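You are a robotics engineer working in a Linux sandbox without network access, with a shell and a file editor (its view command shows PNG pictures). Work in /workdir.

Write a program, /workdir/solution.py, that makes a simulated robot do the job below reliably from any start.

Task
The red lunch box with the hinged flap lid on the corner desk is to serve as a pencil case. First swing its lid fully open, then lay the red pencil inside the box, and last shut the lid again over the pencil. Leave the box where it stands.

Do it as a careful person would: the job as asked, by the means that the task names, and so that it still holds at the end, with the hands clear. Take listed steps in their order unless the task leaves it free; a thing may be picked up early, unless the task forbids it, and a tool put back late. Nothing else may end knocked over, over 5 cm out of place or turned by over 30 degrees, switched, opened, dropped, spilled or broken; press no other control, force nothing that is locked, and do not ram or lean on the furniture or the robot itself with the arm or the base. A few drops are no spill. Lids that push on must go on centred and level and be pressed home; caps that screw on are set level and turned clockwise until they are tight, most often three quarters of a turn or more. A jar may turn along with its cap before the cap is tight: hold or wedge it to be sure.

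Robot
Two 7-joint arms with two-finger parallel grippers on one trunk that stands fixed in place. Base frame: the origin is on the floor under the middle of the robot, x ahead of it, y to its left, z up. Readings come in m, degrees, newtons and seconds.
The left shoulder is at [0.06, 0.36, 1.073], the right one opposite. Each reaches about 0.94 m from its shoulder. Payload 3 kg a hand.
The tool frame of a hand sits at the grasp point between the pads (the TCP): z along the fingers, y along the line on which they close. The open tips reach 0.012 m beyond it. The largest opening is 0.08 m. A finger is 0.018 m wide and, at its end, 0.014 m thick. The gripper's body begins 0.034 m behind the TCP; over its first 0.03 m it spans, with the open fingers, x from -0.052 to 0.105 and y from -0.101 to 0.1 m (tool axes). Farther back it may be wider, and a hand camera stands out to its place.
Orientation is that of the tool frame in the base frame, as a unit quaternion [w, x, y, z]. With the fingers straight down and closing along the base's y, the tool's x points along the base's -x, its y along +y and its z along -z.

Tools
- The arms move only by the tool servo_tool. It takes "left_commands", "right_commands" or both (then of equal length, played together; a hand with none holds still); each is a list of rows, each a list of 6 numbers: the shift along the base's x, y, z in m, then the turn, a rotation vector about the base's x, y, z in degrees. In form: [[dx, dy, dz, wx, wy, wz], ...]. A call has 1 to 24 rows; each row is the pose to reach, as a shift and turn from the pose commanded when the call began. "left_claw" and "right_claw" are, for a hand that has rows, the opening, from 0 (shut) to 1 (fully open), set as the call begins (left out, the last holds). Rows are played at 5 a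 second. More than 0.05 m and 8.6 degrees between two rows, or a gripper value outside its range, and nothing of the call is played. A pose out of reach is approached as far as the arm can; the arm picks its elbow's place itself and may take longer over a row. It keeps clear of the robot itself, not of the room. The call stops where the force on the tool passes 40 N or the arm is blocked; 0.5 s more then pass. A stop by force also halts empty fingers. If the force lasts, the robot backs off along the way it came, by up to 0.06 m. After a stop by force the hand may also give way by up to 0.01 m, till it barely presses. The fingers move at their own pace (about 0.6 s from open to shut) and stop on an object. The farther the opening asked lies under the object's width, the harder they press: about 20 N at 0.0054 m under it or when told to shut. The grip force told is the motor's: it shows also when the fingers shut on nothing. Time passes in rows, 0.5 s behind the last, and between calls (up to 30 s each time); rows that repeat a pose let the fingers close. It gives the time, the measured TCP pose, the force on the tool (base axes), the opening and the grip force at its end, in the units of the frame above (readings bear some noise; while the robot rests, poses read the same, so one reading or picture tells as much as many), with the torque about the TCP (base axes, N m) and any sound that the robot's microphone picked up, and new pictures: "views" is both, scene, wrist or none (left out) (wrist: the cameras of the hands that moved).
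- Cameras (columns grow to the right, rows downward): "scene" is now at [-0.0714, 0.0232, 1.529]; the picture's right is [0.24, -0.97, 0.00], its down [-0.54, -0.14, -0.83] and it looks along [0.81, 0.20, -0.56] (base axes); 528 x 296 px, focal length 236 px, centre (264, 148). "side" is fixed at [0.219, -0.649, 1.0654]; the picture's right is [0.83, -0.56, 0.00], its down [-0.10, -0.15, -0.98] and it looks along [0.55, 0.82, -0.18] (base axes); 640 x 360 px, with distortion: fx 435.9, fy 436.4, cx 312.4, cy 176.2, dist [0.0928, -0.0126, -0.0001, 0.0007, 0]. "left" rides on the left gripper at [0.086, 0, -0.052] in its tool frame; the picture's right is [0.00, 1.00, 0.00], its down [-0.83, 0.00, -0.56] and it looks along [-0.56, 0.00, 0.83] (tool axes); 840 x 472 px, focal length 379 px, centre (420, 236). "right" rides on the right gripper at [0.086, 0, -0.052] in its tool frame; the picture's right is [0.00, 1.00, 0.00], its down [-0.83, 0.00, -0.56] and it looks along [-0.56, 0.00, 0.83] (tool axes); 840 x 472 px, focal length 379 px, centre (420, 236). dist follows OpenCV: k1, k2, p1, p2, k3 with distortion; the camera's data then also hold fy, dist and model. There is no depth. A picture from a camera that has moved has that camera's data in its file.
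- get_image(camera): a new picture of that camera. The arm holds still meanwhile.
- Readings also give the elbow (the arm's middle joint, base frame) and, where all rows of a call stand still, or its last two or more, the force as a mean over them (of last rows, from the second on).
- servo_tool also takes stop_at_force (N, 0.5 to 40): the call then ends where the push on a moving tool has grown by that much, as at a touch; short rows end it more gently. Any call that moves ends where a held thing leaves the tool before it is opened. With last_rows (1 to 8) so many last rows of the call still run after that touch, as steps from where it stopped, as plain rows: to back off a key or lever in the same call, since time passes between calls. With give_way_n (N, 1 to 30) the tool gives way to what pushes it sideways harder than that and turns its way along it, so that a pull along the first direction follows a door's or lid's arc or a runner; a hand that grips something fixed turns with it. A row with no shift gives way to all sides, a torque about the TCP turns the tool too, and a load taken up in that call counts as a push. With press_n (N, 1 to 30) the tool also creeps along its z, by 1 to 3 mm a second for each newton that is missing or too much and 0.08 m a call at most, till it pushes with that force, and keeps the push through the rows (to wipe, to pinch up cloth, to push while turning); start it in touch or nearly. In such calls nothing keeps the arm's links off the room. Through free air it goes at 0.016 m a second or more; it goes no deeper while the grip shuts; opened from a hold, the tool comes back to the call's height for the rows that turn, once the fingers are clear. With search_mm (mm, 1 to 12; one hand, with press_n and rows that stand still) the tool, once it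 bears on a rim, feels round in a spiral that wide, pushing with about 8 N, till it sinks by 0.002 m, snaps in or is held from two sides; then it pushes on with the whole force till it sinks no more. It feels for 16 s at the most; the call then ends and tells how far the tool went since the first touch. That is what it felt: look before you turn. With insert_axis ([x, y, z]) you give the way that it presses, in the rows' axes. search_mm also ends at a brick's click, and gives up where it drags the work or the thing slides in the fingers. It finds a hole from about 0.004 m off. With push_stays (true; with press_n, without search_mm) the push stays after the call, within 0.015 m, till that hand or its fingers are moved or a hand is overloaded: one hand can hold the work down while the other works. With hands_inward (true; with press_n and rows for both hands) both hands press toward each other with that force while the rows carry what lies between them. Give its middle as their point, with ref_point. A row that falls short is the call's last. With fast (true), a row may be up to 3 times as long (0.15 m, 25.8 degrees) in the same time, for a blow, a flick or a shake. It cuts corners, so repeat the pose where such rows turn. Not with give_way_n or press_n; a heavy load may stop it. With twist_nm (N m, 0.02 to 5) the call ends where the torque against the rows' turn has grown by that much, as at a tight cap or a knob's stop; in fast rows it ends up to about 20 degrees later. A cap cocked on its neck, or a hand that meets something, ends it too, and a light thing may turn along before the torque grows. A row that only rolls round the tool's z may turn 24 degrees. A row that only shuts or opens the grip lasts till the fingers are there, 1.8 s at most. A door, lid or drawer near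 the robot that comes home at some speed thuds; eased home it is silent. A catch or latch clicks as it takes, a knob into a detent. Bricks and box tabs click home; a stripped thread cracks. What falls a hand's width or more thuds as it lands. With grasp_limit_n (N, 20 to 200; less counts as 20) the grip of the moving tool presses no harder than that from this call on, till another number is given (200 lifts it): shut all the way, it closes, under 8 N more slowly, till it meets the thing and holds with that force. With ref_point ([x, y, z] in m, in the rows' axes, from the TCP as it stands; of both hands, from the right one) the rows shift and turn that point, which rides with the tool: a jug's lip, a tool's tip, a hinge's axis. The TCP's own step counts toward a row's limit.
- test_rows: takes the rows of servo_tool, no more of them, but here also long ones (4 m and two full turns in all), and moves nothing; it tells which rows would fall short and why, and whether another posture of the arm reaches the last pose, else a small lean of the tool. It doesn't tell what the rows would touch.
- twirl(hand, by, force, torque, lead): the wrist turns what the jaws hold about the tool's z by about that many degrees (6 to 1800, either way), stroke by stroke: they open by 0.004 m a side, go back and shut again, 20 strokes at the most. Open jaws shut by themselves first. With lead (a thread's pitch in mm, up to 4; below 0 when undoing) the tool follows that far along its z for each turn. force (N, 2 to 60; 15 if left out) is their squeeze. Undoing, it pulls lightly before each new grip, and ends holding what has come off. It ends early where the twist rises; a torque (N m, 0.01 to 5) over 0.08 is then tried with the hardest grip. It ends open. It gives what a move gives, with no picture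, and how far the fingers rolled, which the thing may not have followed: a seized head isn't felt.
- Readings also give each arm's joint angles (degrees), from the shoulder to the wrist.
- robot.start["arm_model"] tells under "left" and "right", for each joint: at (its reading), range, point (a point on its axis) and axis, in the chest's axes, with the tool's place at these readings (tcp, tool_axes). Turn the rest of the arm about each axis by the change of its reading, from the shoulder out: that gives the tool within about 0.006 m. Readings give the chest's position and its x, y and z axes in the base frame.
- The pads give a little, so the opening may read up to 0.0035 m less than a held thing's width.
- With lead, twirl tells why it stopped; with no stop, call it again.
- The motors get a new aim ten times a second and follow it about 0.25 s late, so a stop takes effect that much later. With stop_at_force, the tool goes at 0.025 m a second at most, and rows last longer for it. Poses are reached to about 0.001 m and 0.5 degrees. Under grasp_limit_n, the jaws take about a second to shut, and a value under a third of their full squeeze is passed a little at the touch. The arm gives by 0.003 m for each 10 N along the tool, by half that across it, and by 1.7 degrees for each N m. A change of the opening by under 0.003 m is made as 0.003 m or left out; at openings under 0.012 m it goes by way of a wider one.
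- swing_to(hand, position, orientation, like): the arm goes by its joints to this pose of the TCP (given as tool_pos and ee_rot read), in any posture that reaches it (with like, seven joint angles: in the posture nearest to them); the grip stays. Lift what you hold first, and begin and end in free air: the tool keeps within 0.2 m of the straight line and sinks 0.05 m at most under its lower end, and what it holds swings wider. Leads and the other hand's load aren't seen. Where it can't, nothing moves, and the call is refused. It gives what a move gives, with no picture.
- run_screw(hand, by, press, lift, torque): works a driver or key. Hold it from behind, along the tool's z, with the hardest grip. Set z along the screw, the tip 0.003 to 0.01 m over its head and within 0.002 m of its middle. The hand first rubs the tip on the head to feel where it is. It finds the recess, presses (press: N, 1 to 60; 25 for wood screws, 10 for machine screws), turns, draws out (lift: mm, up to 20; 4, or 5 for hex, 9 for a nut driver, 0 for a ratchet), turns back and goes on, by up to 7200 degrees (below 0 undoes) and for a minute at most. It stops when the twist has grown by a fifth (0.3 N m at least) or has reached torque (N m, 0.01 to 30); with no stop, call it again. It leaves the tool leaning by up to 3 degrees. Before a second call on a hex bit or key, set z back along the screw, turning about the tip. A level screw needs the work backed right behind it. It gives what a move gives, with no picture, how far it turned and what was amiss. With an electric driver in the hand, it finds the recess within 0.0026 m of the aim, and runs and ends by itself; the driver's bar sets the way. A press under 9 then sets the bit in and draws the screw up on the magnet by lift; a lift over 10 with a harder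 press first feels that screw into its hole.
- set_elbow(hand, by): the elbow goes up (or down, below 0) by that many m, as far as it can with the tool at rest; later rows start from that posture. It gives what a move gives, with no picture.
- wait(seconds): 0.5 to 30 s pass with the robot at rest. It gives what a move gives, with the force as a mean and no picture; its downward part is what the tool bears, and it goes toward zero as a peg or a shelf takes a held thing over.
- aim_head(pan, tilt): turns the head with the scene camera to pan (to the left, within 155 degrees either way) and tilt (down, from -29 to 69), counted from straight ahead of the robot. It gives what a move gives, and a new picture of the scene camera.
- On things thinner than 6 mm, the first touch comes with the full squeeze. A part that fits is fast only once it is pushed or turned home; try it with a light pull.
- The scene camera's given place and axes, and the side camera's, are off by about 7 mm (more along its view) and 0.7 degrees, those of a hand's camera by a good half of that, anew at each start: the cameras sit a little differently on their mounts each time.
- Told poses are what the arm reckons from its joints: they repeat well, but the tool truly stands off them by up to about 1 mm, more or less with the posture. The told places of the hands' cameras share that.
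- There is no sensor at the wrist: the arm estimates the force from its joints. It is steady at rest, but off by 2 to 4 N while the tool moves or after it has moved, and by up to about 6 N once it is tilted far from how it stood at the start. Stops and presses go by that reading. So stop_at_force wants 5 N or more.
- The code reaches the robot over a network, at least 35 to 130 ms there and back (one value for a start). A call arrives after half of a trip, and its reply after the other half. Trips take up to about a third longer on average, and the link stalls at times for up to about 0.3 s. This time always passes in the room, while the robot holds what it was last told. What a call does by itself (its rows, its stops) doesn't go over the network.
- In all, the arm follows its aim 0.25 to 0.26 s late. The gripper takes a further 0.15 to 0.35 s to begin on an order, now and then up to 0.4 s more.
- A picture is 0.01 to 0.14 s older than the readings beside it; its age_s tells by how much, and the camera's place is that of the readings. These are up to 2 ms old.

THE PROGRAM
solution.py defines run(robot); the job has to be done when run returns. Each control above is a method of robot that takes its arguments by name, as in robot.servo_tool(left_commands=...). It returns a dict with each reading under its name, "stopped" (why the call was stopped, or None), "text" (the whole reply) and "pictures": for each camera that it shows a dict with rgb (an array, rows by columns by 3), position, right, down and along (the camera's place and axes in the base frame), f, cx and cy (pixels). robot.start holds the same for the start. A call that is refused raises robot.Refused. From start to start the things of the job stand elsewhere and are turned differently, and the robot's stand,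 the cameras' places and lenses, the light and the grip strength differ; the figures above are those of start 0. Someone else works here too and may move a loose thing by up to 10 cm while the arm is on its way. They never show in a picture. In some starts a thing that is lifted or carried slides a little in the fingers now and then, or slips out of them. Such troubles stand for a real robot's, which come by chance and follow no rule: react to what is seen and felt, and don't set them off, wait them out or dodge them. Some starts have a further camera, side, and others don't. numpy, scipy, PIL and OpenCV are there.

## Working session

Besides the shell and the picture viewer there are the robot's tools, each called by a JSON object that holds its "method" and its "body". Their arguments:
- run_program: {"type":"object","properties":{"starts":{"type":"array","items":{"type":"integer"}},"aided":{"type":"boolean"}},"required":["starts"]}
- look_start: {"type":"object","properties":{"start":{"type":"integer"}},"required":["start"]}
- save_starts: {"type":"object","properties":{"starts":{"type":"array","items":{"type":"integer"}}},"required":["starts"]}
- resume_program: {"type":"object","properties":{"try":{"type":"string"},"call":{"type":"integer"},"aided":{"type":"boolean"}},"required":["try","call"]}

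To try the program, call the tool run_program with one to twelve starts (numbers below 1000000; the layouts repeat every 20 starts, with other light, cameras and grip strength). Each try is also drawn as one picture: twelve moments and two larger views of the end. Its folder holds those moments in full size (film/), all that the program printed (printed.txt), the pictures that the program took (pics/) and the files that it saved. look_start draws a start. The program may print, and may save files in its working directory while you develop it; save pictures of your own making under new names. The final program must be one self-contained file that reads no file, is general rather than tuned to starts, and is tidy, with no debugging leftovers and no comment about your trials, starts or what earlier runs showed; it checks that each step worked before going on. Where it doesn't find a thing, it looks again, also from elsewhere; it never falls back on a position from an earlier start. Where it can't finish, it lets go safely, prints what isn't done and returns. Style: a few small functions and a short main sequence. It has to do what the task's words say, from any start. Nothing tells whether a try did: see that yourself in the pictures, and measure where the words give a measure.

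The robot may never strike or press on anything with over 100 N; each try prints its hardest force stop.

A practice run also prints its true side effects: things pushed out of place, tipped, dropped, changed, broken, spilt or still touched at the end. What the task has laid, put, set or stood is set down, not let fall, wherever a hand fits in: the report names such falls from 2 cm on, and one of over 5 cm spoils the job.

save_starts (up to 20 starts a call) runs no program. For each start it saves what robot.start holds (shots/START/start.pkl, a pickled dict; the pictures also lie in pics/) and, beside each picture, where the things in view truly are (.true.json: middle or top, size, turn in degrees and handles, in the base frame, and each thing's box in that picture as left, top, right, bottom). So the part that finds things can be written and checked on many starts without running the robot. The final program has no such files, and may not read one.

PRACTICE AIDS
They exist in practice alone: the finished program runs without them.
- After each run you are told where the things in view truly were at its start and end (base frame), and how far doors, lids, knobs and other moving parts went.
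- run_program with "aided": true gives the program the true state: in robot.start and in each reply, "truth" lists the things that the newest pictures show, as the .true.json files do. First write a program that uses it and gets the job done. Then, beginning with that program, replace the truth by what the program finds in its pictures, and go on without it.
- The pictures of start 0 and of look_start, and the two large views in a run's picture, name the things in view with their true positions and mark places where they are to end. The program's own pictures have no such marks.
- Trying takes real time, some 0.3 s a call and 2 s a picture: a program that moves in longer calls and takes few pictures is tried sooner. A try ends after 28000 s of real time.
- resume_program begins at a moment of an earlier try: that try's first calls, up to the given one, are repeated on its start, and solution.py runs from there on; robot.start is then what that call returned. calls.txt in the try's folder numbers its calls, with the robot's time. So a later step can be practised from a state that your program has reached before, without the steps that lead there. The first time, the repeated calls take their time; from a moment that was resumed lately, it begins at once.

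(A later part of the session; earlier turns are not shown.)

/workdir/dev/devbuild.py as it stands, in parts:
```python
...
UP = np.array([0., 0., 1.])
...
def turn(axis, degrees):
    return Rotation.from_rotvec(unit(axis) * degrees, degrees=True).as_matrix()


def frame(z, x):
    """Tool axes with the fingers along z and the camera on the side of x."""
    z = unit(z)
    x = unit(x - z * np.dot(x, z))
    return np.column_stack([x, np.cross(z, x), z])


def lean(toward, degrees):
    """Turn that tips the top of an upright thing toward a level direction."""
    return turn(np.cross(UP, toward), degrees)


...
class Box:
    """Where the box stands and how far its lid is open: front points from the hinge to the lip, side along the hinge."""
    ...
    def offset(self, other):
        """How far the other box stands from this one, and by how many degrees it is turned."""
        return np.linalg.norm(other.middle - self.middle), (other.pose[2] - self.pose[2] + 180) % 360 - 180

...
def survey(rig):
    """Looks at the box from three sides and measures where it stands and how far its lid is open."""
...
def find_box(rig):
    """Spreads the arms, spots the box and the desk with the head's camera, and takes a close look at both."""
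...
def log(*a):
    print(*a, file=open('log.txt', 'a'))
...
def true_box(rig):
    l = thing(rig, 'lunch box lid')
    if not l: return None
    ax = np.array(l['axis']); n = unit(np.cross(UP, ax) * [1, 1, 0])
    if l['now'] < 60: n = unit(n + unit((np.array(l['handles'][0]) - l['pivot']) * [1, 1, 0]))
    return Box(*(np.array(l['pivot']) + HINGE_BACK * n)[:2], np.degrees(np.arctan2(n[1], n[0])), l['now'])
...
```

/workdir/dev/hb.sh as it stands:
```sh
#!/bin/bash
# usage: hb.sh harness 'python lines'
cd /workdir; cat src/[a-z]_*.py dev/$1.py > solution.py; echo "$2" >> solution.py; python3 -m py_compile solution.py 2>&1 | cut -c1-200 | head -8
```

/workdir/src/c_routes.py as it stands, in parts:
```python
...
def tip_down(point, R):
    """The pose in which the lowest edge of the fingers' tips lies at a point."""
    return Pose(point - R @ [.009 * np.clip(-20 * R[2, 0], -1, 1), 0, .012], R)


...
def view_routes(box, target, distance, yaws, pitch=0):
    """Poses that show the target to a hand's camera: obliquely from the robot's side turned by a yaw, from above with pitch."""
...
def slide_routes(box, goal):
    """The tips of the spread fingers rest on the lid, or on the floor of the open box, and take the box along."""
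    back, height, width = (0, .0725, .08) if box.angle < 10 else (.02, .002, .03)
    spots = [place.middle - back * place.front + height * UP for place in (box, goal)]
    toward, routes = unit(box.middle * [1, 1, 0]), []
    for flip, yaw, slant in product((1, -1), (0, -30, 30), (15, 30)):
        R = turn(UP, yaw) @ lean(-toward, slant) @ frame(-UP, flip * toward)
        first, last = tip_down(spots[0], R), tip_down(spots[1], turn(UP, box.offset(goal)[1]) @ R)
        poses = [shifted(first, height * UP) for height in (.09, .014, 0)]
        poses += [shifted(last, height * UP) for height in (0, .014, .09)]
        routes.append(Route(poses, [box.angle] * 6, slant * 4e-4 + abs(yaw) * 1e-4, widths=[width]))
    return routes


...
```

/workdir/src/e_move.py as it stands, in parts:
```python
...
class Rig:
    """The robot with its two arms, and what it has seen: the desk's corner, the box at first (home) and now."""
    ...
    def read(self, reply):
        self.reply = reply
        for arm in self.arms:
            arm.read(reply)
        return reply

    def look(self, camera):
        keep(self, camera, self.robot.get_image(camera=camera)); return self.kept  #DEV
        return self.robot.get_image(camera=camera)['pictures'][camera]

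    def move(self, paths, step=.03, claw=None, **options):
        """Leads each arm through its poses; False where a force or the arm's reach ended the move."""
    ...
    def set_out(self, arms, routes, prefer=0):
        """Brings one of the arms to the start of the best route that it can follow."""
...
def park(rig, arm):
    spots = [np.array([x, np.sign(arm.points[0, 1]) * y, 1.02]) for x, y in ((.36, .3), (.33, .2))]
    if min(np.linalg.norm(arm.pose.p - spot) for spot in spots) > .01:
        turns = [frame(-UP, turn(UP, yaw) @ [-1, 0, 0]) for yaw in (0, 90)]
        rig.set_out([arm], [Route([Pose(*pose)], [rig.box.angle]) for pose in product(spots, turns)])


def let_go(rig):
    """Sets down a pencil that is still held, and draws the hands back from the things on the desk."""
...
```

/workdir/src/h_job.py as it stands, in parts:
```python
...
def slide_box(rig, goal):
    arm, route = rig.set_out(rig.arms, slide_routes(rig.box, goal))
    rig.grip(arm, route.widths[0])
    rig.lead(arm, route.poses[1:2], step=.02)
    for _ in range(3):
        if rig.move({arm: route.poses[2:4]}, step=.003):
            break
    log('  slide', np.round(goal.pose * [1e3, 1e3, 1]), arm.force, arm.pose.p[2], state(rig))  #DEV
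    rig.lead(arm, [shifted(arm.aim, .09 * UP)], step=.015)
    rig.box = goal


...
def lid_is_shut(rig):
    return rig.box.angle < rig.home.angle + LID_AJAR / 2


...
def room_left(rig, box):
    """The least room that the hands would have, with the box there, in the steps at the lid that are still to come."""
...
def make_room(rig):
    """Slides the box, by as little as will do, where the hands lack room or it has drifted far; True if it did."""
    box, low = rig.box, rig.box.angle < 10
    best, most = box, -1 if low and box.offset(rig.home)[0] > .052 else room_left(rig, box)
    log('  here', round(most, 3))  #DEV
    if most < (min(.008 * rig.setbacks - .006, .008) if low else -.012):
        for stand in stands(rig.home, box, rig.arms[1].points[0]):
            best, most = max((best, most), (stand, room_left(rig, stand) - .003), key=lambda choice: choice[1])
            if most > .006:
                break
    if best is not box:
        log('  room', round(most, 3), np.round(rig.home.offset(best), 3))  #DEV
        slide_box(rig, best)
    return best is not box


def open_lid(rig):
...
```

```bash
cd /workdir; cut -c1-190 runs/118_start43003/log.txt | grep -v '^  plan\|^   off' | head -70
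```

```text
corner [0.593 0.595 0.73 ] [0.6052632  0.58911349 0.73      ]
  survey [0.96 0.85] [765.  -50.1  30.3  -0.3] [-1.   0.3 -0.4 -0.3]
  here -0.198
  opening [(6, 'r'), (3, 'r'), (-3, 'l')]
  opening []
  room -0.002 [ 0.045 29.   ]
  slide [724. -68.  59.] [0.9 0.  7.2] 0.818 ((-0.0, [0.688, -0.119, 0.775]), (143.0, 0))
  survey [0.98] [730.1 -61.8  52.7  -0.6] [-0.8  0.4 -0.2 -0.6]
  opening [(-21, 'r'), (-24, 'r'), (-50, 'l')]
  here -0.018
  opening [(0, 'r'), (-3, 'l'), (-4, 'r')]
  opening []
  room -0.002 [ 0.045 29.   ]
   !! stopped in row 6 (left hand): the force on the tool passed its limit at 40 N (the readings are from after the stop); the commanded pose is now the measured one []
   !! stopped in row 3 (left hand): the force on the tool passed its limit at 40 N (the readings are from after the stop); the commanded pose is now the measured one []
  slide [724. -68.  59.] [1.4 1.9 6.9] 0.8182 ((-0.0, [0.695, -0.128, 0.775]), (148.0, 0))
  survey [0.97] [731.1 -68.   58.3  -0.7] [-1.   0.7 -0.1 -0.7]
  opening [(-12, 'r'), (-14, 'r'), (-18, 'l')]
  here -0.009
  opening [(0, 'r'), (-3, 'l'), (-4, 'r')]
  opening []
  room -0.002 [ 0.045 29.   ]
  slide [724. -68.  59.] [0.4 0.5 3.4] 0.8183 ((-0.0, [0.69, -0.128, 0.775]), (147.0, ''))
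  survey [0.97] [727.5 -68.7  56.5  -0.6] [-0.3  0.4 -0.3 -0.6]
  opening [(-7, 'r'), (-10, 'r'), (-25, 'l')]
  here -0.004
  opening [(-7, 'r'), (-10, 'r'), (-25, 'l')]
  check [-1.  2.  3.]
   seat [ 0.2 -0.   0.1] [-0.3 -0.2 -0. ] 0.0594 ((-0.0, [0.689, -0.131, 0.776]), (148.0, ''))
    1,0/-0/0/-0.0 10,1/0/0/0.0 18,6/2/2/0.0 28,11/7/3/0.1 28,18/10/2/0.2 27,14/1/12/5.4 0.06 ((5.4, [0.694, -0.135, 0.775]), (150.0, ''))
  survey [0.97] [725.  -73.   57.7   2.2] [-0.5  0.6 -0.1 -0.4]
  here 0.001
  check [1. 2. 3.]
   !! stopped in row 6 (right hand): the held thing left the tool; the commanded pose is now the measured one []
FAILED the right hand was stopped on its way
  survey [0.99 0.99 0.4 ] [725.  -73.   57.7   1.8] [-0.5  0.5 -0.3 -0.8]
  survey [0.97] [725.3 -72.7  57.7   2.1] [-0.1  0.3 -0.2 -0.5]
  here 0.001
  room 0.004 [  0.045 -29.   ]
  slide [724. -68.   1.] [-0.3  1.4 10. ] 0.8215 ((2.0, [0.692, -0.133, 0.775]), (131.0, 0))
  survey [0.93] [744.4 -86.   40.9   2. ] [-0.6  1.1 -0.1 -0.6]
  here -0.433
  room 0.004 [  0.045 -29.   ]
  slide [724. -68.   1.] [-2.8 -1.6  9. ] 0.8214 ((2.0, [0.69, -0.125, 0.775]), (126.0, 0))
  survey [0.95] [746.3 -83.2  35.8   2.2] [-0.9  0.7 -0.1 -0.4]
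  here -2.556
  room 0.004 [  0.045 -29.   ]
  slide [724. -68.   1.] [-0.3 -0.8  8.5] 0.8211 ((2.1, [0.689, -0.12, 0.775]), (124.0, 0))
  survey [0.93] [746.3 -80.8  33.6   2.3] [-1.5  0.6 -0.3 -0.3]
  here -0.189
  room 0.004 [  0.045 -29.   ]
  slide [724. -68.   1.] [-0.7  2.3  8.1] 0.8209 ((2.1, [0.687, -0.115, 0.775]), (122.0, 0))
  survey [0.94] [745.9 -77.8  31.8   2.1] [-1.3  0.5 -0.1 -0.5]
  here -0.187
  room 0.004 [  0.045 -29.   ]
  slide [724. -68.   1.] [ 0.1 -0.8  7.6] 0.8211 ((2.1, [0.685, -0.114, 0.775]), (120.0, 0))
  survey [0.93] [744.9 -78.   30.4   2.2] [-1.1  0.4 -0.2 -0.4]
  here -0.183
  room 0.004 [  0.045 -29.   ]
  slide [724. -68.   1.] [ 0.  -0.1  8.9] 0.8212 ((2.1, [0.683, -0.112, 0.775]), (119.0, 0))
  survey [0.93] [744.2 -77.2  28.8   2.1] [-0.6  0.8 -0.1 -0.5]
  here -0.176
  room 0.004 [  0.045 -29.   ]
  slide [724. -68.   1.] [0.8 0.7 5.4] 0.8216 ((2.3, [0.681, -0.11, 0.775]), (118.0, 0))
  survey [0.93] [742.8 -76.9  27.6   2.2] [-0.9  0.1 -0.5 -0.4]
  here -3.281
  room 0.004 [  0.045 -29.   ]
  slide [724. -68.   1.] [0.5 1.3 6.7] 0.8213 ((2.2, [0.68, -0.107, 0.775]), (116.0, 0))
  survey [0.9] [742.5 -75.8  26.    2.1] [-1.1  0.5 -0.1 -0.5]
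  here -3.312
```

```bash
cd /workdir; grep -B8 -A3 FAILED runs/118_start58018/log.txt | cut -c1-220; grep -h '/.*/.*/' runs/118_start28014/log.txt runs/118_start58018/log.txt | grep -v swing | cut -c1-260
```

```text
  survey [0.98] [ 748.7 -219.    67.5    2.1] [ 0.5 -0.   0.3 -0.5]
  plan right 0.03 0
  here 0.023
  plan right 0.029 -0.014
   off [0.1 0.  0.3] [ 0.1 -0.  -0.1]
  check [-12.  -9.  -4.]
   off [ 0.1  0.  -0.4] [-0.3  0.   0.3]
   !! stopped in row 6 (right hand): the held thing left the tool; the commanded pose is now the measured one []
FAILED the right hand was stopped on its way
  plan right 0.03 0.005
  plan right 0.03 0.0
  plan right 0.03 0.0
    2,0/-0/0/-0.0 9,2/-1/1/0.0 18,7/3/1/0.1 26,11/7/2/0.1 27,14/12/3/0.1 28,19/15/3/0.2 28,18/17/4/0.2 28,19/18/6/0.2 28,18/20/7/0.3 29,20/20/8/0.3 28,19/20/10/0.3 27,19/20/10/0.3 0.0625 ((0.3, [0.682, -0.1, 0.774]), (153.0, 4))
    1,-2/-0/-0/0.0 9,-0/1/1/0.0 17,4/3/1/0.1 27,13/12/3/0.1 26,14/13/3/0.1 27,18/16/3/0.2 27,19/18/5/1.0 26,19/19/5/1.0 27,20/21/7/1.0 26,19/21/8/1.1 28,20/22/9/1.1 0.0583 ((4.5, [0.685, -0.085, 0.776]), (154.0, 2))
    2,1/1/1/-0.0 11,3/3/2/-0.0 21,7/6/2/0.0 29,12/9/2/0.1 27,17/11/3/0.1 29,22/13/3/0.1 26,24/15/4/0.1 26,24/17/4/0.1 29,23/20/5/0.2 23,14/5/17/6.2 0.0597 ((6.2, [0.729, -0.28, 0.781]), (157.0, 3))
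```

```bash
cd /workdir; python3 - <<'E'
s=open('src/c_routes.py').read()
s=s.replace("back, height, width = (0, .0725, .08) if box.angle < 10 else (.02, .002, .03)","back, height, width, slope = (0, .0725, .08, box.angle) if box.angle < 10 else (.02, .002, .03, 0)")
s=s.replace("R = turn(UP, yaw) @ lean(-toward, slant) @ frame(-UP, flip * toward)\n        first, last = tip_down(spots[0]","R = lean(-box.front, slope) @ turn(UP, yaw) @ lean(-toward, slant) @ frame(-UP, flip * toward)\n        first, last = tip_down(spots[0]")
open('src/c_routes.py','w').write(s)
s=open('src/h_job.py').read()
s=s.replace("            best, most = max((best, most), (stand, room_left(rig, stand) - .003), key=lambda choice: choice[1])\n","            worth = room_left(rig, stand) - .002 - 1e-4 * abs(box.offset(stand)[1])\n            best, most = max((best, most), (stand, worth), key=lambda choice: choice[1])\n")
open('src/h_job.py','w').write(s)
E
cat > dev/h4.py <<'E'

def tb(rig):
    rig.read(rig.robot.wait(seconds=.5))
    if not true_box(rig):
        for a in rig.arms: park(rig, a)
        rig.read(rig.robot.aim_head(pan=-5, tilt=45))
    if not true_box(rig):
        rig.set_out([rig.arms[1]], view_routes(rig.box, rig.box.middle, .3, (0,))); rig.look('right')
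    rig.box = true_box(rig); return rig.box
def slides(rig):
    for d in ([-.02, 0, -25], [.01, .01, 25], [0, -.02, -25], [0, 0, 25]):
        a = tb(rig); goal = Box(*(a.pose + d), a.angle)
        try: slide_box(rig, goal)
        except Failed as e: log('RESULT failed', e)
        b = tb(rig); log('RESULT', round(a.angle, 1), d, np.round((b.pose - goal.pose) * [1e3, 1e3, 1]), b.angle)
def run(robot):
    rig = Rig(robot); find_box(rig)
    slides(rig)
    for _ in range(6):
        survey(rig)
        if not lid_is_shut(rig): break
        try: open_lid(rig)
        except Failed as e: let_go(rig)
    slides(rig)
E
bash dev/hb.sh h4 ''
```

```text
(no output)
```

{"method": "run_program", "body": {"starts": [43003,48008,57017,0], "aided": true}}

```text
start 43003: the program ran to its end; ended at 338 s after 179 calls; force stops 5, the hardest at 40 N; side effects: lunch box was pushed out of place; picture: runs/119_start43003/film.png
truly, at the start (base frame, m): lunch box lid middle [0.768, -0.049, 0.797], turned to -0.0 degrees (shut 0.0, open 105.0); pencil middle [0.788, 0.255, 0.734], turned -168.0 degrees; circuit sketch middle [0.707, 0.214, 0.73], its own corners [[0.599, 0.232, 0.73], [0.681, 0.108, 0.73], [0.814, 0.196, 0.73], [0.733, 0.32, 0.731]], 100% lying open
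truly, at the end (base frame, m): lunch box lid middle [0.715, -0.083, 0.801], turned to 2.6 degrees (shut 0.0, open 105.0); pencil middle [0.788, 0.255, 0.734], turned -168.0 degrees; lunch box middle [0.715, -0.084, 0.752], turned 146.0 degrees; timing sketch middle [0.765, -0.018, 0.73], its own corners [[0.754, -0.172, 0.73], [0.899, -0.094, 0.73], [0.776, 0.135, 0.73], [0.631, 0.057, 0.731]], 100% lying open; pen middle [0.971, -0.15, 0.734], turned 0.0 degrees; circuit sketch middle [0.707, 0.214, 0.73], its own corners [[0.599, 0.232, 0.73], [0.681, 0.108, 0.73], [0.814, 0.196, 0.73], [0.733, 0.32, 0.731]], 100% lying open; fleece wrap middle [0.87, -0.411, 0.79], its own corners [[1.167, -0.491, 0.765], [0.685, -0.137, 0.658], [0.79, -0.398, 0.42], [1.068, -0.533, 0.594]], 17% lying open; mug cover middle [0.965, 0.229, 0.834], turned 0.0 degrees; mug middle [0.947, 0.232, 0.773], turned 170.0 degrees; test wire middle [0.934, 0.234, 0.731]
truly, parts that move: lunch box lid turns from 0 (shut) to 105 (open) degrees: -0 at the start, -0 to 5.5 on the way, 2.6 at the end; office chair seat turns from 0 (shut) to 360 (open) degrees: -0 at the start, -0 to -0 on the way, -0 at the end

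start 48008: the program ran to its end; ended at 401 s after 209 calls; force stops 2, the hardest at 40 N; side effects: lunch box was pushed out of place; picture: runs/119_start48008/film.png
truly, at the start (base frame, m): lunch box lid middle [0.804, -0.136, 0.797], turned to -0.0 degrees (shut 0.0, open 105.0); pencil middle [0.783, 0.069, 0.734], turned 47.0 degrees; circuit sketch middle [0.757, 0.114, 0.73], its own corners [[0.649, 0.132, 0.73], [0.731, 0.008, 0.73], [0.864, 0.096, 0.73], [0.783, 0.22, 0.73]], 100% lying open; memory card box middle [0.869, 0.281, 0.741], turned 20.0 degrees; coaster middle [0.869, 0.281, 0.732], turned 0.0 degrees; lunch box middle [0.806, -0.137, 0.752], turned -123.0 degrees; mug cover middle [1.015, 0.129, 0.834], turned 0.0 degrees; timing sketch middle [0.812, -0.118, 0.73], its own corners [[0.791, -0.271, 0.73], [0.941, -0.202, 0.73], [0.832, 0.034, 0.73], [0.683, -0.034, 0.731]], 100% lying open
truly, at the end (base frame, m): lunch box lid middle [0.748, -0.137, 0.801], turned to 2.6 degrees (shut 0.0, open 105.0); pencil middle [0.783, 0.069, 0.734], turned 47.0 degrees; lunch box top [0.75, -0.138, 0.734], turned -106.0 degrees; lunch box middle [0.75, -0.138, 0.752], turned -106.0 degrees; timing sketch middle [0.815, -0.118, 0.73], its own corners [[0.796, -0.271, 0.73], [0.945, -0.2, 0.73], [0.834, 0.035, 0.73], [0.685, -0.036, 0.73]], 100% lying open; circuit sketch middle [0.757, 0.114, 0.73], its own corners [[0.649, 0.132, 0.73], [0.731, 0.008, 0.73], [0.864, 0.096, 0.73], [0.783, 0.22, 0.73]], 100% lying open; pen middle [1.021, -0.25, 0.734], turned 0.0 degrees; mug cover middle [1.015, 0.129, 0.834], turned 0.0 degrees; mug middle [0.997, 0.132, 0.773], turned 170.0 degrees; test wire middle [0.984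, 0.134, 0.731]; fleece wrap middle [0.92, -0.512, 0.79], its own corners [[1.217, -0.591, 0.766], [0.735, -0.237, 0.658], [0.84, -0.497, 0.42], [1.118, -0.633, 0.594]], 17% lying open
truly, parts that move: lunch box lid turns from 0 (shut) to 105 (open) degrees: -0 at the start, -0 to 3.9 on the way, 2.6 at the end

start 57017: the program ran to its end; ended at 311 s after 158 calls; force stops 1, the hardest at 40 N; side effects: lunch box was pushed out of place; picture: runs/119_start57017/film.png
truly, at the start (base frame, m): lunch box lid middle [0.837, -0.017, 0.797], turned to -0.0 degrees (shut 0.0, open 105.0); pencil middle [0.678, 0.291, 0.734], turned 18.0 degrees; timing sketch middle [0.762, -0.018, 0.73], its own corners [[0.741, -0.171, 0.73], [0.891, -0.102, 0.73], [0.782, 0.134, 0.73], [0.633, 0.065, 0.731]], 100% lying open; circuit sketch middle [0.707, 0.214, 0.73], its own corners [[0.599, 0.232, 0.73], [0.681, 0.108, 0.73], [0.814, 0.196, 0.73], [0.733, 0.32, 0.73]], 100% lying open; lunch box middle [0.837, -0.02, 0.752], turned -179.0 degrees
truly, at the end (base frame, m): lunch box lid middle [0.79, -0.044, 0.801], turned to 2.6 degrees (shut 0.0, open 105.0); pencil middle [0.678, 0.291, 0.734], turned 18.0 degrees; lunch box middle [0.79, -0.045, 0.752], turned -169.0 degrees; timing sketch middle [0.759, -0.017, 0.73], its own corners [[0.736, -0.169, 0.73], [0.887, -0.103, 0.73], [0.782, 0.135, 0.73], [0.631, 0.069, 0.731]], 100% lying open; pen middle [0.971, -0.15, 0.734], turned 0.0 degrees; circuit sketch middle [0.707, 0.214, 0.73], its own corners [[0.599, 0.232, 0.73], [0.681, 0.108, 0.73], [0.814, 0.196, 0.73], [0.733, 0.32, 0.73]], 100% lying open; mug cover middle [0.965, 0.229, 0.834], turned 0.0 degrees; mug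 middle [0.947, 0.232, 0.773], turned 170.0 degrees; test wire middle [0.934, 0.234, 0.731]; fleece wrap middle [0.87, -0.411, 0.79], its own corners [[1.167, -0.491, 0.765], [0.685, -0.137, 0.658], [0.789, -0.397, 0.42], [1.068, -0.533, 0.594]], 17% lying open
truly, parts that move: lunch box lid turns from 0 (shut) to 105 (open) degrees: -0 at the start, -0 to 4.5 on the way, 2.6 at the end; office chair seat turns from 0 (shut) to 360 (open) degrees: -0 at the start, -0 to -0 on the way, -0 at the end

start 0: the program ran to its end; ended at 245 s after 136 calls; force stops 1, the hardest at 40 N; side effects: none; picture: runs/119_start0/film.png
truly, at the start (base frame, m): lunch box lid middle [0.753, -0.151, 0.797], turned to -0.0 degrees (shut 0.0, open 105.0); pencil middle [0.686, 0.051, 0.734], turned -30.0 degrees; circuit sketch middle [0.657, 0.114, 0.73], its own corners [[0.549, 0.132, 0.73], [0.631, 0.008, 0.73], [0.764, 0.096, 0.73], [0.683, 0.22, 0.73]], 100% lying open; memory card box middle [0.769, 0.281, 0.741], turned 20.0 degrees; coaster middle [0.769, 0.281, 0.732], turned 0.0 degrees
truly, at the end (base frame, m): lunch box lid middle [0.735, -0.159, 0.801], turned to 2.6 degrees (shut 0.0, open 105.0); pencil middle [0.686, 0.05, 0.734], turned -30.0 degrees; lunch box middle [0.735, -0.158, 0.752], turned 16.0 degrees; timing sketch middle [0.715, -0.12, 0.73], its own corners [[0.699, -0.273, 0.73], [0.847, -0.2, 0.73], [0.732, 0.034, 0.73], [0.584, -0.04, 0.731]], 100% lying open; pen middle [0.921, -0.25, 0.734], turned 0.0 degrees; circuit sketch middle [0.657, 0.114, 0.73], its own corners [[0.549, 0.132, 0.73], [0.631, 0.008, 0.73], [0.764, 0.096, 0.73], [0.683, 0.22, 0.73]], 100% lying open; mug cover middle [0.915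, 0.129, 0.834], turned 0.0 degrees; mug middle [0.897, 0.132, 0.773], turned 170.0 degrees; test wire middle [0.884, 0.134, 0.731]; fleece wrap middle [0.819, -0.511, 0.79], its own corners [[1.117, -0.591, 0.766], [0.635, -0.237, 0.658], [0.742, -0.497, 0.419], [1.019, -0.632, 0.594]], 17% lying open
truly, parts that move: lunch box lid turns from 0 (shut) to 105 (open) degrees: -0 at the start, -0 to 3.5 on the way, 2.6 at the end; office chair seat turns from 0 (shut) to 360 (open) degrees: -0 at the start, -0 to -0 on the way, -0 at the end
```

```bash
cd /workdir; for d in runs/119_*; do echo $d; grep 'RESULT\|  slide\|!!' $d/log.txt | cut -c1-75 | paste -s -d' ' | sed 's/  */ /g; s/ slide /\nslide /g' | cut -c1-170; done
```

```text
runs/119_start0

slide [ 733. -148. -112.] [2.5 0.3 5. ] 0.8184 ((-0.0, [0.748, -0.079, 0. RESULT -0.0 [-0.02, 0, -25] [-0. -1. 9.] -0.0
slide [ 742. -139. -78.] [-0.2 -0.9 5.1] 0.8183 ((-0.0, [0.734, -0.069, RESULT -0.0 [0.01, 0.01, 25] [ 4. 0. -2.] -0.0
slide [ 747. -159. -105.] [-0.8 0.9 4.6] 0.8181 ((-0.0, [0.741, -0.081, RESULT -0.0 [0, -0.02, -25] [-6. 6. 15.] -0.0
slide [ 741. -153. -65.] [-0.4 0.5 4.2] 0.8182 ((-0.0, [0.721, -0.084, RESULT -0.0 [0, 0, 25] [ 6. 2. -4.] -0.0 !! stopped in row 7 (left hand): the force on the tool pas
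slide [ 723. -147. -96.] [ 3.1 -0.2 8.8] 0.8211 ((2.0, [0.732, -0.076, RESULT 2.6 [-0.02, 0, -25] [ 2. -1. 1.] 2.6
slide [ 735. -138. -70.] [-2.8 -0.3 10.7] 0.821 ((2.1, [0.713, -0.072, 0 RESULT 2.6 [0.01, 0.01, 25] [-0. -2. -2.] 2.6
slide [ 735. -160. -97.] [1.1 0.7 8.4] 0.8211 ((2.1, [0.743, -0.087, 0.7 RESULT 2.6 [0, -0.02, -25] [0. 2. 1.] 2.6
slide [ 735. -158. -71.] [-0.8 -0.1 9.2] 0.8209 ((2.1, [0.715, -0.089, RESULT 2.6 [0, 0, 25] [-1. -1. -3.] 2.6
runs/119_start43003
 !! stopped in row 7 (left hand): the force on the tool passed its limit
slide [746. -50. 6.] [0.1 1.8 6.1] 0.8181 ((-0.0, [0.699, -0.086, 0.775 RESULT -0.0 [-0.02, 0, -25] [17. -6. 19.] -0.0 !! stopped in row 6 (left hand): the force on the t
slide [773. -46. 50.] [0.3 0.3 3.1] 0.8185 ((-0.0, [0.709, -0.096, 0.775 RESULT -0.0 [0.01, 0.01, 25] [ -0. -19. -25.] -0.0
slide [773. -86. 0.] [0.7 2.1 6.1] 0.819 ((-0.0, [0.705, -0.096, 0.775] RESULT -0.0 [0, -0.02, -25] [ 2. -1. 7.] -0.0
slide [775. -87. 33.] [-0.2 1.1 2.7] 0.8191 ((-0.0, [0.709, -0.112, 0. RESULT -0.0 [0, 0, 25] [ 0. -0. -12.] -0.0
slide [724. -68. 59.] [2.7 0. 3.9] 0.819 ((-0.0, [0.684, -0.122, 0.775] !! stopped in row 6 (left hand): the force on the tool passed its limit
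slide [724. -68. 59.] [0.8 0.1 4.8] 0.8187 ((-0.0, [0.684, -0.125, 0.775
slide [702. -71. 31.] [1.8 0.6 8.4] 0.8209 ((2.3, [0.643, -0.109, 0.774] RESULT 2.6 [-0.02, 0, -25] [ 1. -0. 1.] 2.6
slide [713. -61. 57.] [-0.2 -0.2 7.6] 0.821 ((2.2, [0.675, -0.123, 0.77 RESULT 2.6 [0.01, 0.01, 25] [ 1. -3. -1.] 2.6
slide [714. -84. 31.] [0.1 1.7 7.2] 0.8212 ((2.3, [0.654, -0.121, 0.774] RESULT 2.6 [0, -0.02, -25] [0. 0. 0.] 2.6
slide [714. -84. 57.] [0.8 0. 7.1] 0.8213 ((2.2, [0.675, -0.143, 0.775] RESULT 2.6 [0, 0, 25] [ 0. -1. -1.] 2.6
runs/119_start48008
 !! stopped in row 7 (right hand): the force on the tool passed its limit
slide [ 786. -137. 122.] [ 2.5 -1.6 6.2] 0.8194 ((-0.0, [0.828, -0.196, RESULT -0.0 [-0.02, 0, -25] [ 3. 2. -0.] -0.0 !! stopped in row 2 (right hand): the force on the t
slide [ 800. -126. 147.] [ 1.9 -0.3 4.6] 0.8189 ((-0.0, [0.873, -0.157, RESULT -0.0 [0.01, 0.01, 25] [11. 1. 5.] -0.0
slide [ 810. -145. 127.] [-0.3 1.5 6.6] 0.8192 ((-0.0, [0.855, -0.202, RESULT -0.0 [0, -0.02, -25] [ 1. -2. 1.] -0.0
slide [ 811. -146. 153.] [-0.3 0.2 5.8] 0.8191 ((-0.0, [0.877, -0.179, RESULT -0.0 [0, 0, 25] [ 3. -0. -0.] -0.0
slide [ 773. -147. 147.] [3. 0. 6.8] 0.8189 ((-0.0, [0.835, -0.187, 0.
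slide [ 748. -141. 127.] [ 3.5 -0.5 9. ] 0.8213 ((2.1, [0.796, -0.187, RESULT 2.6 [-0.02, 0, -25] [-3. 3. 9.] 2.6
slide [ 755. -128. 161.] [-0.4 -1.6 7.6] 0.8214 ((2.1, [0.823, -0.153, RESULT 2.6 [0.01, 0.01, 25] [ 1. -1. -1.] 2.6
slide [ 756. -148. 135.] [ 1.3 1.8 10.3] 0.8211 ((2.1, [0.809, -0.177, RESULT 2.6 [0, -0.02, -25] [-8. 7. 14.] 2.6
slide [ 748. -141. 174.] [ 1.6 -1.1 6.8] 0.8211 ((2.0, [0.817, -0.159, RESULT 2.6 [0, 0, 25] [ 2. 3. -10.] 2.6
runs/119_start57017

slide [818. -20. 66.] [ 1.6 -2.3 3.3] 0.8197 ((-0.0, [0.807, -0.089, 0. RESULT -0.0 [-0.02, 0, -25] [ 7. -0. 10.] -0.0
slide [834. -10. 101.] [ 0.9 -1.8 6.3] 0.8205 ((-0.0, [0.846, -0.08, 0.7 RESULT -0.0 [0.01, 0.01, 25] [ 0. 0. -2.] -0.0
slide [834. -30. 74.] [ 2.8 -0.3 3.5] 0.8198 ((-0.0, [0.833, -0.097, 0. RESULT -0.0 [0, -0.02, -25] [ 4. 4. 12.] -0.0
slide [838. -26. 111.] [-0.6 1.3 6.7] 0.8204 ((-0.0, [0.842, -0.096, 0. RESULT -0.0 [0, 0, 25] [ -7. 1. -13.] -0.0
slide [805. -35. 91.] [ 1.6 -0.3 1.2] 0.8193 ((-0.0, [0.808, -0.106, 0. !! None ['left hand out of reach, approached as far as the arm can: row
slide [784. -40. 67.] [0.8 0.5 6.1] 0.8212 ((2.5, [0.761, -0.107, 0.775] RESULT 2.6 [-0.02, 0, -25] [-4. 1. 8.] 2.6
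slide [790. -29. 99.] [ 1.1 -0.6 8.1] 0.8212 ((2.2, [0.801, -0.099, 0.7 RESULT 2.6 [0.01, 0.01, 25] [ 2. 0. -3.] 2.6 !! stopped in row 6 (right hand): the force on the to
slide [792. -48. 71.] [0.8 1.8 7.8] 0.8213 ((2.4, [0.774, -0.115, 0.775] RESULT 2.6 [0, -0.02, -25] [-3. 3. 6.] 2.6
slide [789. -46. 102.] [-1.7 -1.7 6.3] 0.8213 ((2.3, [0.804, -0.115, 0.7 RESULT 2.6 [0, 0, 25] [ 1. 0. -1.] 2.6
```

```bash
cd /workdir; sed -i 's/(0, .0725, .08, box.angle) if box.angle < 10/(0, .071 + 7e-4 * box.angle, .08, box.angle) if box.angle < 10/' src/c_routes.py; grep -n 'slope' src/c_routes.py; python3 - <<'E'
s=open('/workdir/dev/h4.py').read()
s=s[:s.index("    for _ in range(6):")]
s=s.replace("[0, 0, 25]):","[0, 0, 25], [.02, .01, 0]):")
open('/workdir/dev/h5.py','w').write(s)
E
bash dev/hb.sh h5 ''
```

```text
165:    back, height, width, slope = (0, .071 + 7e-4 * box.angle, .08, box.angle) if box.angle < 10 else (.02, .002, .03, 0)
169:        R = lean(-box.front, slope) @ turn(UP, yaw) @ lean(-toward, slant) @ frame(-UP, flip * toward)
```

{"method": "run_program", "body": {"starts": [43003,57017,0], "aided": true}}

```text
start 43003: the program ran to its end; ended at 116 s after 65 calls; force stops 3, the hardest at 40 N; side effects: none; picture: runs/120_start43003/film.png
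truly, at the start (base frame, m): lunch box lid middle [0.768, -0.049, 0.797], turned to -0.0 degrees (shut 0.0, open 105.0); pencil middle [0.788, 0.255, 0.734], turned -168.0 degrees; circuit sketch middle [0.707, 0.214, 0.73], its own corners [[0.599, 0.232, 0.73], [0.681, 0.108, 0.73], [0.814, 0.196, 0.73], [0.733, 0.32, 0.731]], 100% lying open
truly, at the end (base frame, m): lunch box lid middle [0.801, -0.073, 0.797], turned to -0.0 degrees (shut 0.0, open 105.0); pencil middle [0.788, 0.255, 0.734], turned -168.0 degrees; lunch box middle [0.798, -0.074, 0.752], turned 112.0 degrees; timing sketch middle [0.768, -0.022, 0.73], its own corners [[0.747, -0.174, 0.73], [0.897, -0.106, 0.73], [0.789, 0.131, 0.73], [0.639, 0.062, 0.731]], 100% lying open; pen middle [0.971, -0.15, 0.734], turned 0.0 degrees; circuit sketch middle [0.707, 0.214, 0.73], its own corners [[0.599, 0.232, 0.73], [0.681, 0.108, 0.73], [0.814, 0.196, 0.73], [0.733, 0.32, 0.731]], 100% lying open; mug cover middle [0.965, 0.229, 0.834], turned 0.0 degrees; mug middle [0.947, 0.232, 0.773], turned 170.0 degrees; fleece wrap middle [0.87, -0.411, 0.79], its own corners [[1.167, -0.491, 0.765], [0.685, -0.137, 0.658], [0.789, -0.397, 0.42], [1.068, -0.533, 0.594]], 17% lying open; test wire middle [0.934, 0.234, 0.731]
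truly, parts that move: lunch box lid turns from 0 (shut) to 105 (open) degrees: -0 at the start, -0 to -0 on the way, -0 at the end; office chair seat turns from 0 (shut) to 360 (open) degrees: -0 at the start, -0 to -0 on the way, -0 at the end

start 57017: the program ran to its end; ended at 115 s after 62 calls; force stops 0; side effects: none; picture: runs/120_start57017/film.png
truly, at the start (base frame, m): lunch box lid middle [0.837, -0.017, 0.797], turned to -0.0 degrees (shut 0.0, open 105.0); pencil middle [0.678, 0.291, 0.734], turned 18.0 degrees; timing sketch middle [0.762, -0.018, 0.73], its own corners [[0.741, -0.171, 0.73], [0.891, -0.102, 0.73], [0.782, 0.134, 0.73], [0.633, 0.065, 0.731]], 100% lying open; circuit sketch middle [0.707, 0.214, 0.73], its own corners [[0.599, 0.232, 0.73], [0.681, 0.108, 0.73], [0.814, 0.196, 0.73], [0.733, 0.32, 0.73]], 100% lying open; lunch box middle [0.837, -0.02, 0.752], turned -179.0 degrees
truly, at the end (base frame, m): lunch box lid middle [0.853, -0.013, 0.797], turned to -0.0 degrees (shut 0.0, open 105.0); pencil middle [0.678, 0.291, 0.734], turned 18.0 degrees; lunch box middle [0.854, -0.016, 0.752], turned -175.0 degrees; timing sketch middle [0.763, -0.018, 0.73], its own corners [[0.745, -0.171, 0.73], [0.894, -0.1, 0.73], [0.782, 0.135, 0.73], [0.633, 0.064, 0.731]], 100% lying open; pen middle [0.971, -0.15, 0.734], turned 0.0 degrees; mug cover middle [0.965, 0.229, 0.834], turned 0.0 degrees; mug middle [0.947, 0.232, 0.773], turned 170.0 degrees; test wire middle [0.934, 0.234, 0.731]; circuit sketch middle [0.707, 0.214, 0.73], its own corners [[0.599, 0.232, 0.73], [0.681, 0.108, 0.73], [0.814, 0.196, 0.73], [0.733, 0.32, 0.73]], 100% lying open; fleece wrap middle [0.87, -0.411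, 0.79], its own corners [[1.167, -0.491, 0.765], [0.685, -0.137, 0.658], [0.789, -0.397, 0.42], [1.068, -0.533, 0.594]], 17% lying open; memory card box middle [0.819, 0.381, 0.741], turned 20.0 degrees; coaster middle [0.819, 0.381, 0.732], turned 0.0 degrees
truly, parts that move: lunch box lid turns from 0 (shut) to 105 (open) degrees: -0 at the start, -0 to -0 on the way, -0 at the end; office chair seat turns from 0 (shut) to 360 (open) degrees: -0 at the start, -0 to -0 on the way, -0 at the end

start 0: the program ran to its end; ended at 105 s after 64 calls; force stops 4, the hardest at 40 N; side effects: none; picture: runs/120_start0/film.png
truly, at the start (base frame, m): lunch box lid middle [0.753, -0.151, 0.797], turned to -0.0 degrees (shut 0.0, open 105.0); pencil middle [0.686, 0.051, 0.734], turned -30.0 degrees; circuit sketch middle [0.657, 0.114, 0.73], its own corners [[0.549, 0.132, 0.73], [0.631, 0.008, 0.73], [0.764, 0.096, 0.73], [0.683, 0.22, 0.73]], 100% lying open; memory card box middle [0.769, 0.281, 0.741], turned 20.0 degrees; coaster middle [0.769, 0.281, 0.732], turned 0.0 degrees
truly, at the end (base frame, m): lunch box lid middle [0.785, -0.155, 0.797], turned to -0.0 degrees (shut 0.0, open 105.0); pencil middle [0.686, 0.05, 0.734], turned -30.0 degrees; lunch box middle [0.786, -0.152, 0.752], turned -14.0 degrees; timing sketch middle [0.724, -0.12, 0.73], its own corners [[0.711, -0.273, 0.73], [0.857, -0.196, 0.73], [0.737, 0.034, 0.73], [0.591, -0.043, 0.731]], 100% lying open; pen middle [0.921, -0.25, 0.734], turned 0.0 degrees; mug cover middle [0.915, 0.129, 0.834], turned 0.0 degrees; mug middle [0.897, 0.132, 0.773], turned 170.0 degrees; circuit sketch middle [0.657, 0.114, 0.73], its own corners [[0.549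, 0.132, 0.73], [0.631, 0.008, 0.73], [0.764, 0.096, 0.73], [0.683, 0.22, 0.73]], 100% lying open; test wire middle [0.884, 0.134, 0.731]; fleece wrap middle [0.82, -0.511, 0.79], its own corners [[1.117, -0.591, 0.765], [0.635, -0.237, 0.658], [0.739, -0.497, 0.42], [1.018, -0.633, 0.594]], 17% lying open
truly, parts that move: lunch box lid turns from 0 (shut) to 105 (open) degrees: -0 at the start, -0 to -0 on the way, -0 at the end; office chair seat turns from 0 (shut) to 360 (open) degrees: -0 at the start, -0 to -0 on the way, -0 at the end
```

```bash
cd /workdir; for d in runs/120_*; do echo $d; grep 'RESULT\|  slide\|!!' $d/log.txt | cut -c1-55 | paste -s -d' ' | sed 's/  */ /g; s/ slide /\nslide /g' | cut -c1-170; done
```

```text
runs/120_start0

slide [ 733. -148. -112.] [ 2.4 -0.6 7.6] 0.8181 ((- RESULT -0.0 [-0.02, 0, -25] [-1. -0. 6.] -0.0
slide [ 742. -138. -81.] [-0.2 -0.2 8.7] 0.8182 ((- RESULT -0.0 [0.01, 0.01, 25] [ 4. 1. -1.] -0.0
slide [ 746. -157. -106.] [-0.3 2. 8.4] 0.8183 ((- RESULT -0.0 [0, -0.02, -25] [ 4. -1. 1.] -0.0 !! stopped in row 7 (right hand): the force on the t !! stopped in row 4 
slide [ 750. -159. -80.] [ 0.2 2.6 -0.6] 0.8187 ((- RESULT -0.0 [0, 0, 25] [ 13. -3. -25.] -0.0 !! stopped in row 6 (right hand): the force on the t
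slide [ 782. -152. -105.] [-2.4 -0.2 5.6] 0.8183 ((- RESULT -0.0 [0.02, 0.01, 0] [ 4. -0. 0.] -0.0
runs/120_start43003

slide [746. -50. 6.] [0.4 1.2 7. ] 0.8181 ((-0.0, [ RESULT -0.0 [-0.02, 0, -25] [ 1. -4. 4.] -0.0
slide [757. -44. 34.] [-1.4 -0.1 6. ] 0.8182 ((-0.0 RESULT -0.0 [0.01, 0.01, 25] [ 5. -2. -4.] -0.0 !! stopped in row 6 (left hand): the force on the to
slide [762. -66. 5.] [-0.2 1.8 8.8] 0.8181 ((-0.0 RESULT -0.0 [0, -0.02, -25] [ 7. -10. -0.] -0.0
slide [769. -75. 29.] [ 0.1 -0.1 7.5] 0.8192 ((-0.0 RESULT -0.0 [0, 0, 25] [ 3. -2. -6.] -0.0 !! stopped in row 6 (left hand): the force on the to !! stopped in row 2 (le
slide [792. -68. 23.] [-1.2 0.6 7.2] 0.8189 ((-0.0 RESULT -0.0 [0.02, 0.01, 0] [ 6. -6. -1.] -0.0
runs/120_start57017

slide [818. -20. 66.] [ 0.6 -2.4 4.9] 0.8197 ((-0.0 RESULT -0.0 [-0.02, 0, -25] [0. 1. 3.] -0.0
slide [828. -9. 95.] [-1.2 0.8 8.5] 0.8206 ((-0.0 RESULT -0.0 [0.01, 0.01, 25] [ 2. -1. -1.] -0.0
slide [830. -30. 69.] [0.5 0.3 6. ] 0.8197 ((-0.0, [ RESULT -0.0 [0, -0.02, -25] [1. 2. 1.] -0.0
slide [830. -28. 95.] [-0.1 0.9 8.6] 0.8203 ((-0.0 RESULT -0.0 [0, 0, 25] [2. 1. 0.] -0.0
slide [853. -17. 95.] [-1.3 -2.2 6.1] 0.8196 ((-0.0 RESULT -0.0 [0.02, 0.01, 0] [1. 1. 0.] -0.0
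```

```bash
cd /workdir; python3 - <<'E'
s=open('src/h_job.py').read()
s=s.replace("        if rig.move({arm: route.poses[2:4]}, step=.003):\n","        if rig.move({arm: route.poses[2:3]}, step=.0008) and rig.move({arm: route.poses[3:4]}, step=.003):\n")
open('src/h_job.py','w').write(s)
E
bash dev/hb.sh h5 ''
```

```text
(no output)
```

{"method": "run_program", "body": {"starts": [43003,0], "aided": true}}

```text
start 43003: the program ran to its end; ended at 126 s after 68 calls; force stops 1, the hardest at 40 N; side effects: none; picture: runs/121_start43003/film.png
truly, at the start (base frame, m): lunch box lid middle [0.768, -0.049, 0.797], turned to -0.0 degrees (shut 0.0, open 105.0); pencil middle [0.788, 0.255, 0.734], turned -168.0 degrees; circuit sketch middle [0.707, 0.214, 0.73], its own corners [[0.599, 0.232, 0.73], [0.681, 0.108, 0.73], [0.814, 0.196, 0.73], [0.733, 0.32, 0.731]], 100% lying open
truly, at the end (base frame, m): lunch box lid middle [0.788, -0.061, 0.797], turned to -0.0 degrees (shut 0.0, open 105.0); pencil middle [0.788, 0.255, 0.734], turned -168.0 degrees; lunch box middle [0.785, -0.062, 0.752], turned 116.0 degrees; timing sketch middle [0.766, -0.021, 0.73], its own corners [[0.749, -0.174, 0.73], [0.897, -0.102, 0.73], [0.784, 0.132, 0.73], [0.635, 0.06, 0.731]], 100% lying open; pen middle [0.971, -0.15, 0.734], turned 0.0 degrees; circuit sketch middle [0.707, 0.214, 0.73], its own corners [[0.599, 0.232, 0.73], [0.681, 0.108, 0.73], [0.814, 0.196, 0.73], [0.733, 0.32, 0.731]], 100% lying open; mug cover middle [0.965, 0.229, 0.834], turned 0.0 degrees; mug middle [0.947, 0.232, 0.773], turned 170.0 degrees; test wire middle [0.934, 0.234, 0.731]; fleece wrap middle [0.87, -0.411, 0.79], its own corners [[1.167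, -0.491, 0.765], [0.685, -0.137, 0.658], [0.789, -0.397, 0.42], [1.068, -0.533, 0.594]], 17% lying open
truly, parts that move: lunch box lid turns from 0 (shut) to 105 (open) degrees: -0 at the start, -0 to -0 on the way, -0 at the end; office chair seat turns from 0 (shut) to 360 (open) degrees: -0 at the start, -0 to -0 on the way, -0 at the end

start 0: the program ran to its end; ended at 120 s after 72 calls; force stops 11, the hardest at 40 N; side effects: none; picture: runs/121_start0/film.png
truly, at the start (base frame, m): lunch box lid middle [0.753, -0.151, 0.797], turned to -0.0 degrees (shut 0.0, open 105.0); pencil middle [0.686, 0.051, 0.734], turned -30.0 degrees; circuit sketch middle [0.657, 0.114, 0.73], its own corners [[0.549, 0.132, 0.73], [0.631, 0.008, 0.73], [0.764, 0.096, 0.73], [0.683, 0.22, 0.73]], 100% lying open; memory card box middle [0.769, 0.281, 0.741], turned 20.0 degrees; coaster middle [0.769, 0.281, 0.732], turned 0.0 degrees
truly, at the end (base frame, m): lunch box lid middle [0.79, -0.159, 0.797], turned to -0.0 degrees (shut 0.0, open 105.0); pencil middle [0.686, 0.05, 0.734], turned -30.0 degrees; lunch box middle [0.789, -0.157, 0.752], turned 6.0 degrees; timing sketch middle [0.736, -0.122, 0.73], its own corners [[0.734, -0.276, 0.73], [0.874, -0.189, 0.73], [0.737, 0.032, 0.73], [0.597, -0.055, 0.731]], 100% lying open; pen middle [0.921, -0.25, 0.734], turned 0.0 degrees; mug cover middle [0.915, 0.129, 0.834], turned 0.0 degrees; mug middle [0.897, 0.132, 0.773], turned 170.0 degrees; circuit sketch middle [0.657, 0.114, 0.73], its own corners [[0.549, 0.132, 0.73], [0.631, 0.008, 0.73], [0.764, 0.096, 0.73], [0.683, 0.22, 0.73]], 100% lying open; test wire middle [0.884, 0.134, 0.731]; fleece wrap middle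 [0.82, -0.511, 0.79], its own corners [[1.117, -0.591, 0.765], [0.635, -0.237, 0.658], [0.739, -0.497, 0.42], [1.018, -0.633, 0.594]], 17% lying open
truly, parts that move: lunch box lid turns from 0 (shut) to 105 (open) degrees: -0 at the start, -0 to -0 on the way, -0 at the end; office chair seat turns from 0 (shut) to 360 (open) degrees: -0 at the start, -0 to -0 on the way, -0 at the end
```

```bash
cd /workdir; for d in runs/121_*; do echo $d; grep 'RESULT\|  slide\|!!' $d/log.txt | cut -c1-55 | paste -s -d' ' | sed 's/  */ /g; s/ slide /\nslide /g' | cut -c1-170; done
```

```text
runs/121_start0
 !! stopped in row 18 (right hand): the force on the
slide [ 733. -148. -112.] [1.5 0.8 7.1] 0.8184 ((-0.0 RESULT -0.0 [-0.02, 0, -25] [12. -7. 2.] -0.0 !! stopped in row 3 (right hand): the force on the t !! stopped in row
slide [ 755. -145. -85.] [1.1 1.4 1.8] 0.8186 ((-0.0 RESULT -0.0 [0.01, 0.01, 25] [ 2. -11. -25.] -0.0 !! stopped in row 18 (right hand): the force on the !! stopped in r
slide [ 757. -176. -135.] [ 0.3 -0.5 1.1] 0.8185 ((- RESULT -0.0 [0, -0.02, -25] [11. 17. 25.] -0.0 !! stopped in row 18 (right hand): the force on the
slide [ 768. -159. -84.] [0.3 0.8 8.9] 0.8182 ((-0.0 RESULT -0.0 [0, 0, 25] [14. 3. 0.] -0.0 !! stopped in row 18 (right hand): the force on the !! stopped in row 3 (righ
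slide [ 802. -146. -84.] [0.9 0.2 0.9] 0.8184 ((-0.0 RESULT -0.0 [0.02, 0.01, 0] [-13. -11. 0.] -0.0
runs/121_start43003

slide [746. -50. 6.] [ 2.8 -0.2 6. ] 0.8181 ((-0.0 RESULT -0.0 [-0.02, 0, -25] [-0. -1. 4.] -0.0
slide [756. -41. 35.] [-0.2 0. 6. ] 0.8182 ((-0.0 RESULT -0.0 [0.01, 0.01, 25] [-2. -4. -7.] -0.0
slide [754. -65. 3.] [0.7 1.3 7.1] 0.8182 ((-0.0, [ RESULT -0.0 [0, -0.02, -25] [2. 1. 2.] -0.0
slide [756. -64. 30.] [-0.7 0.9 7. ] 0.8182 ((-0.0 RESULT -0.0 [0, 0, 25] [ 5. -2. -3.] -0.0 !! stopped in row 17 (left hand): the force on the t
slide [780. -56. 27.] [-1.8 -2. 5. ] 0.8179 ((-0.0 RESULT -0.0 [0.02, 0.01, 0] [ 5. -6. -0.] -0.0
```

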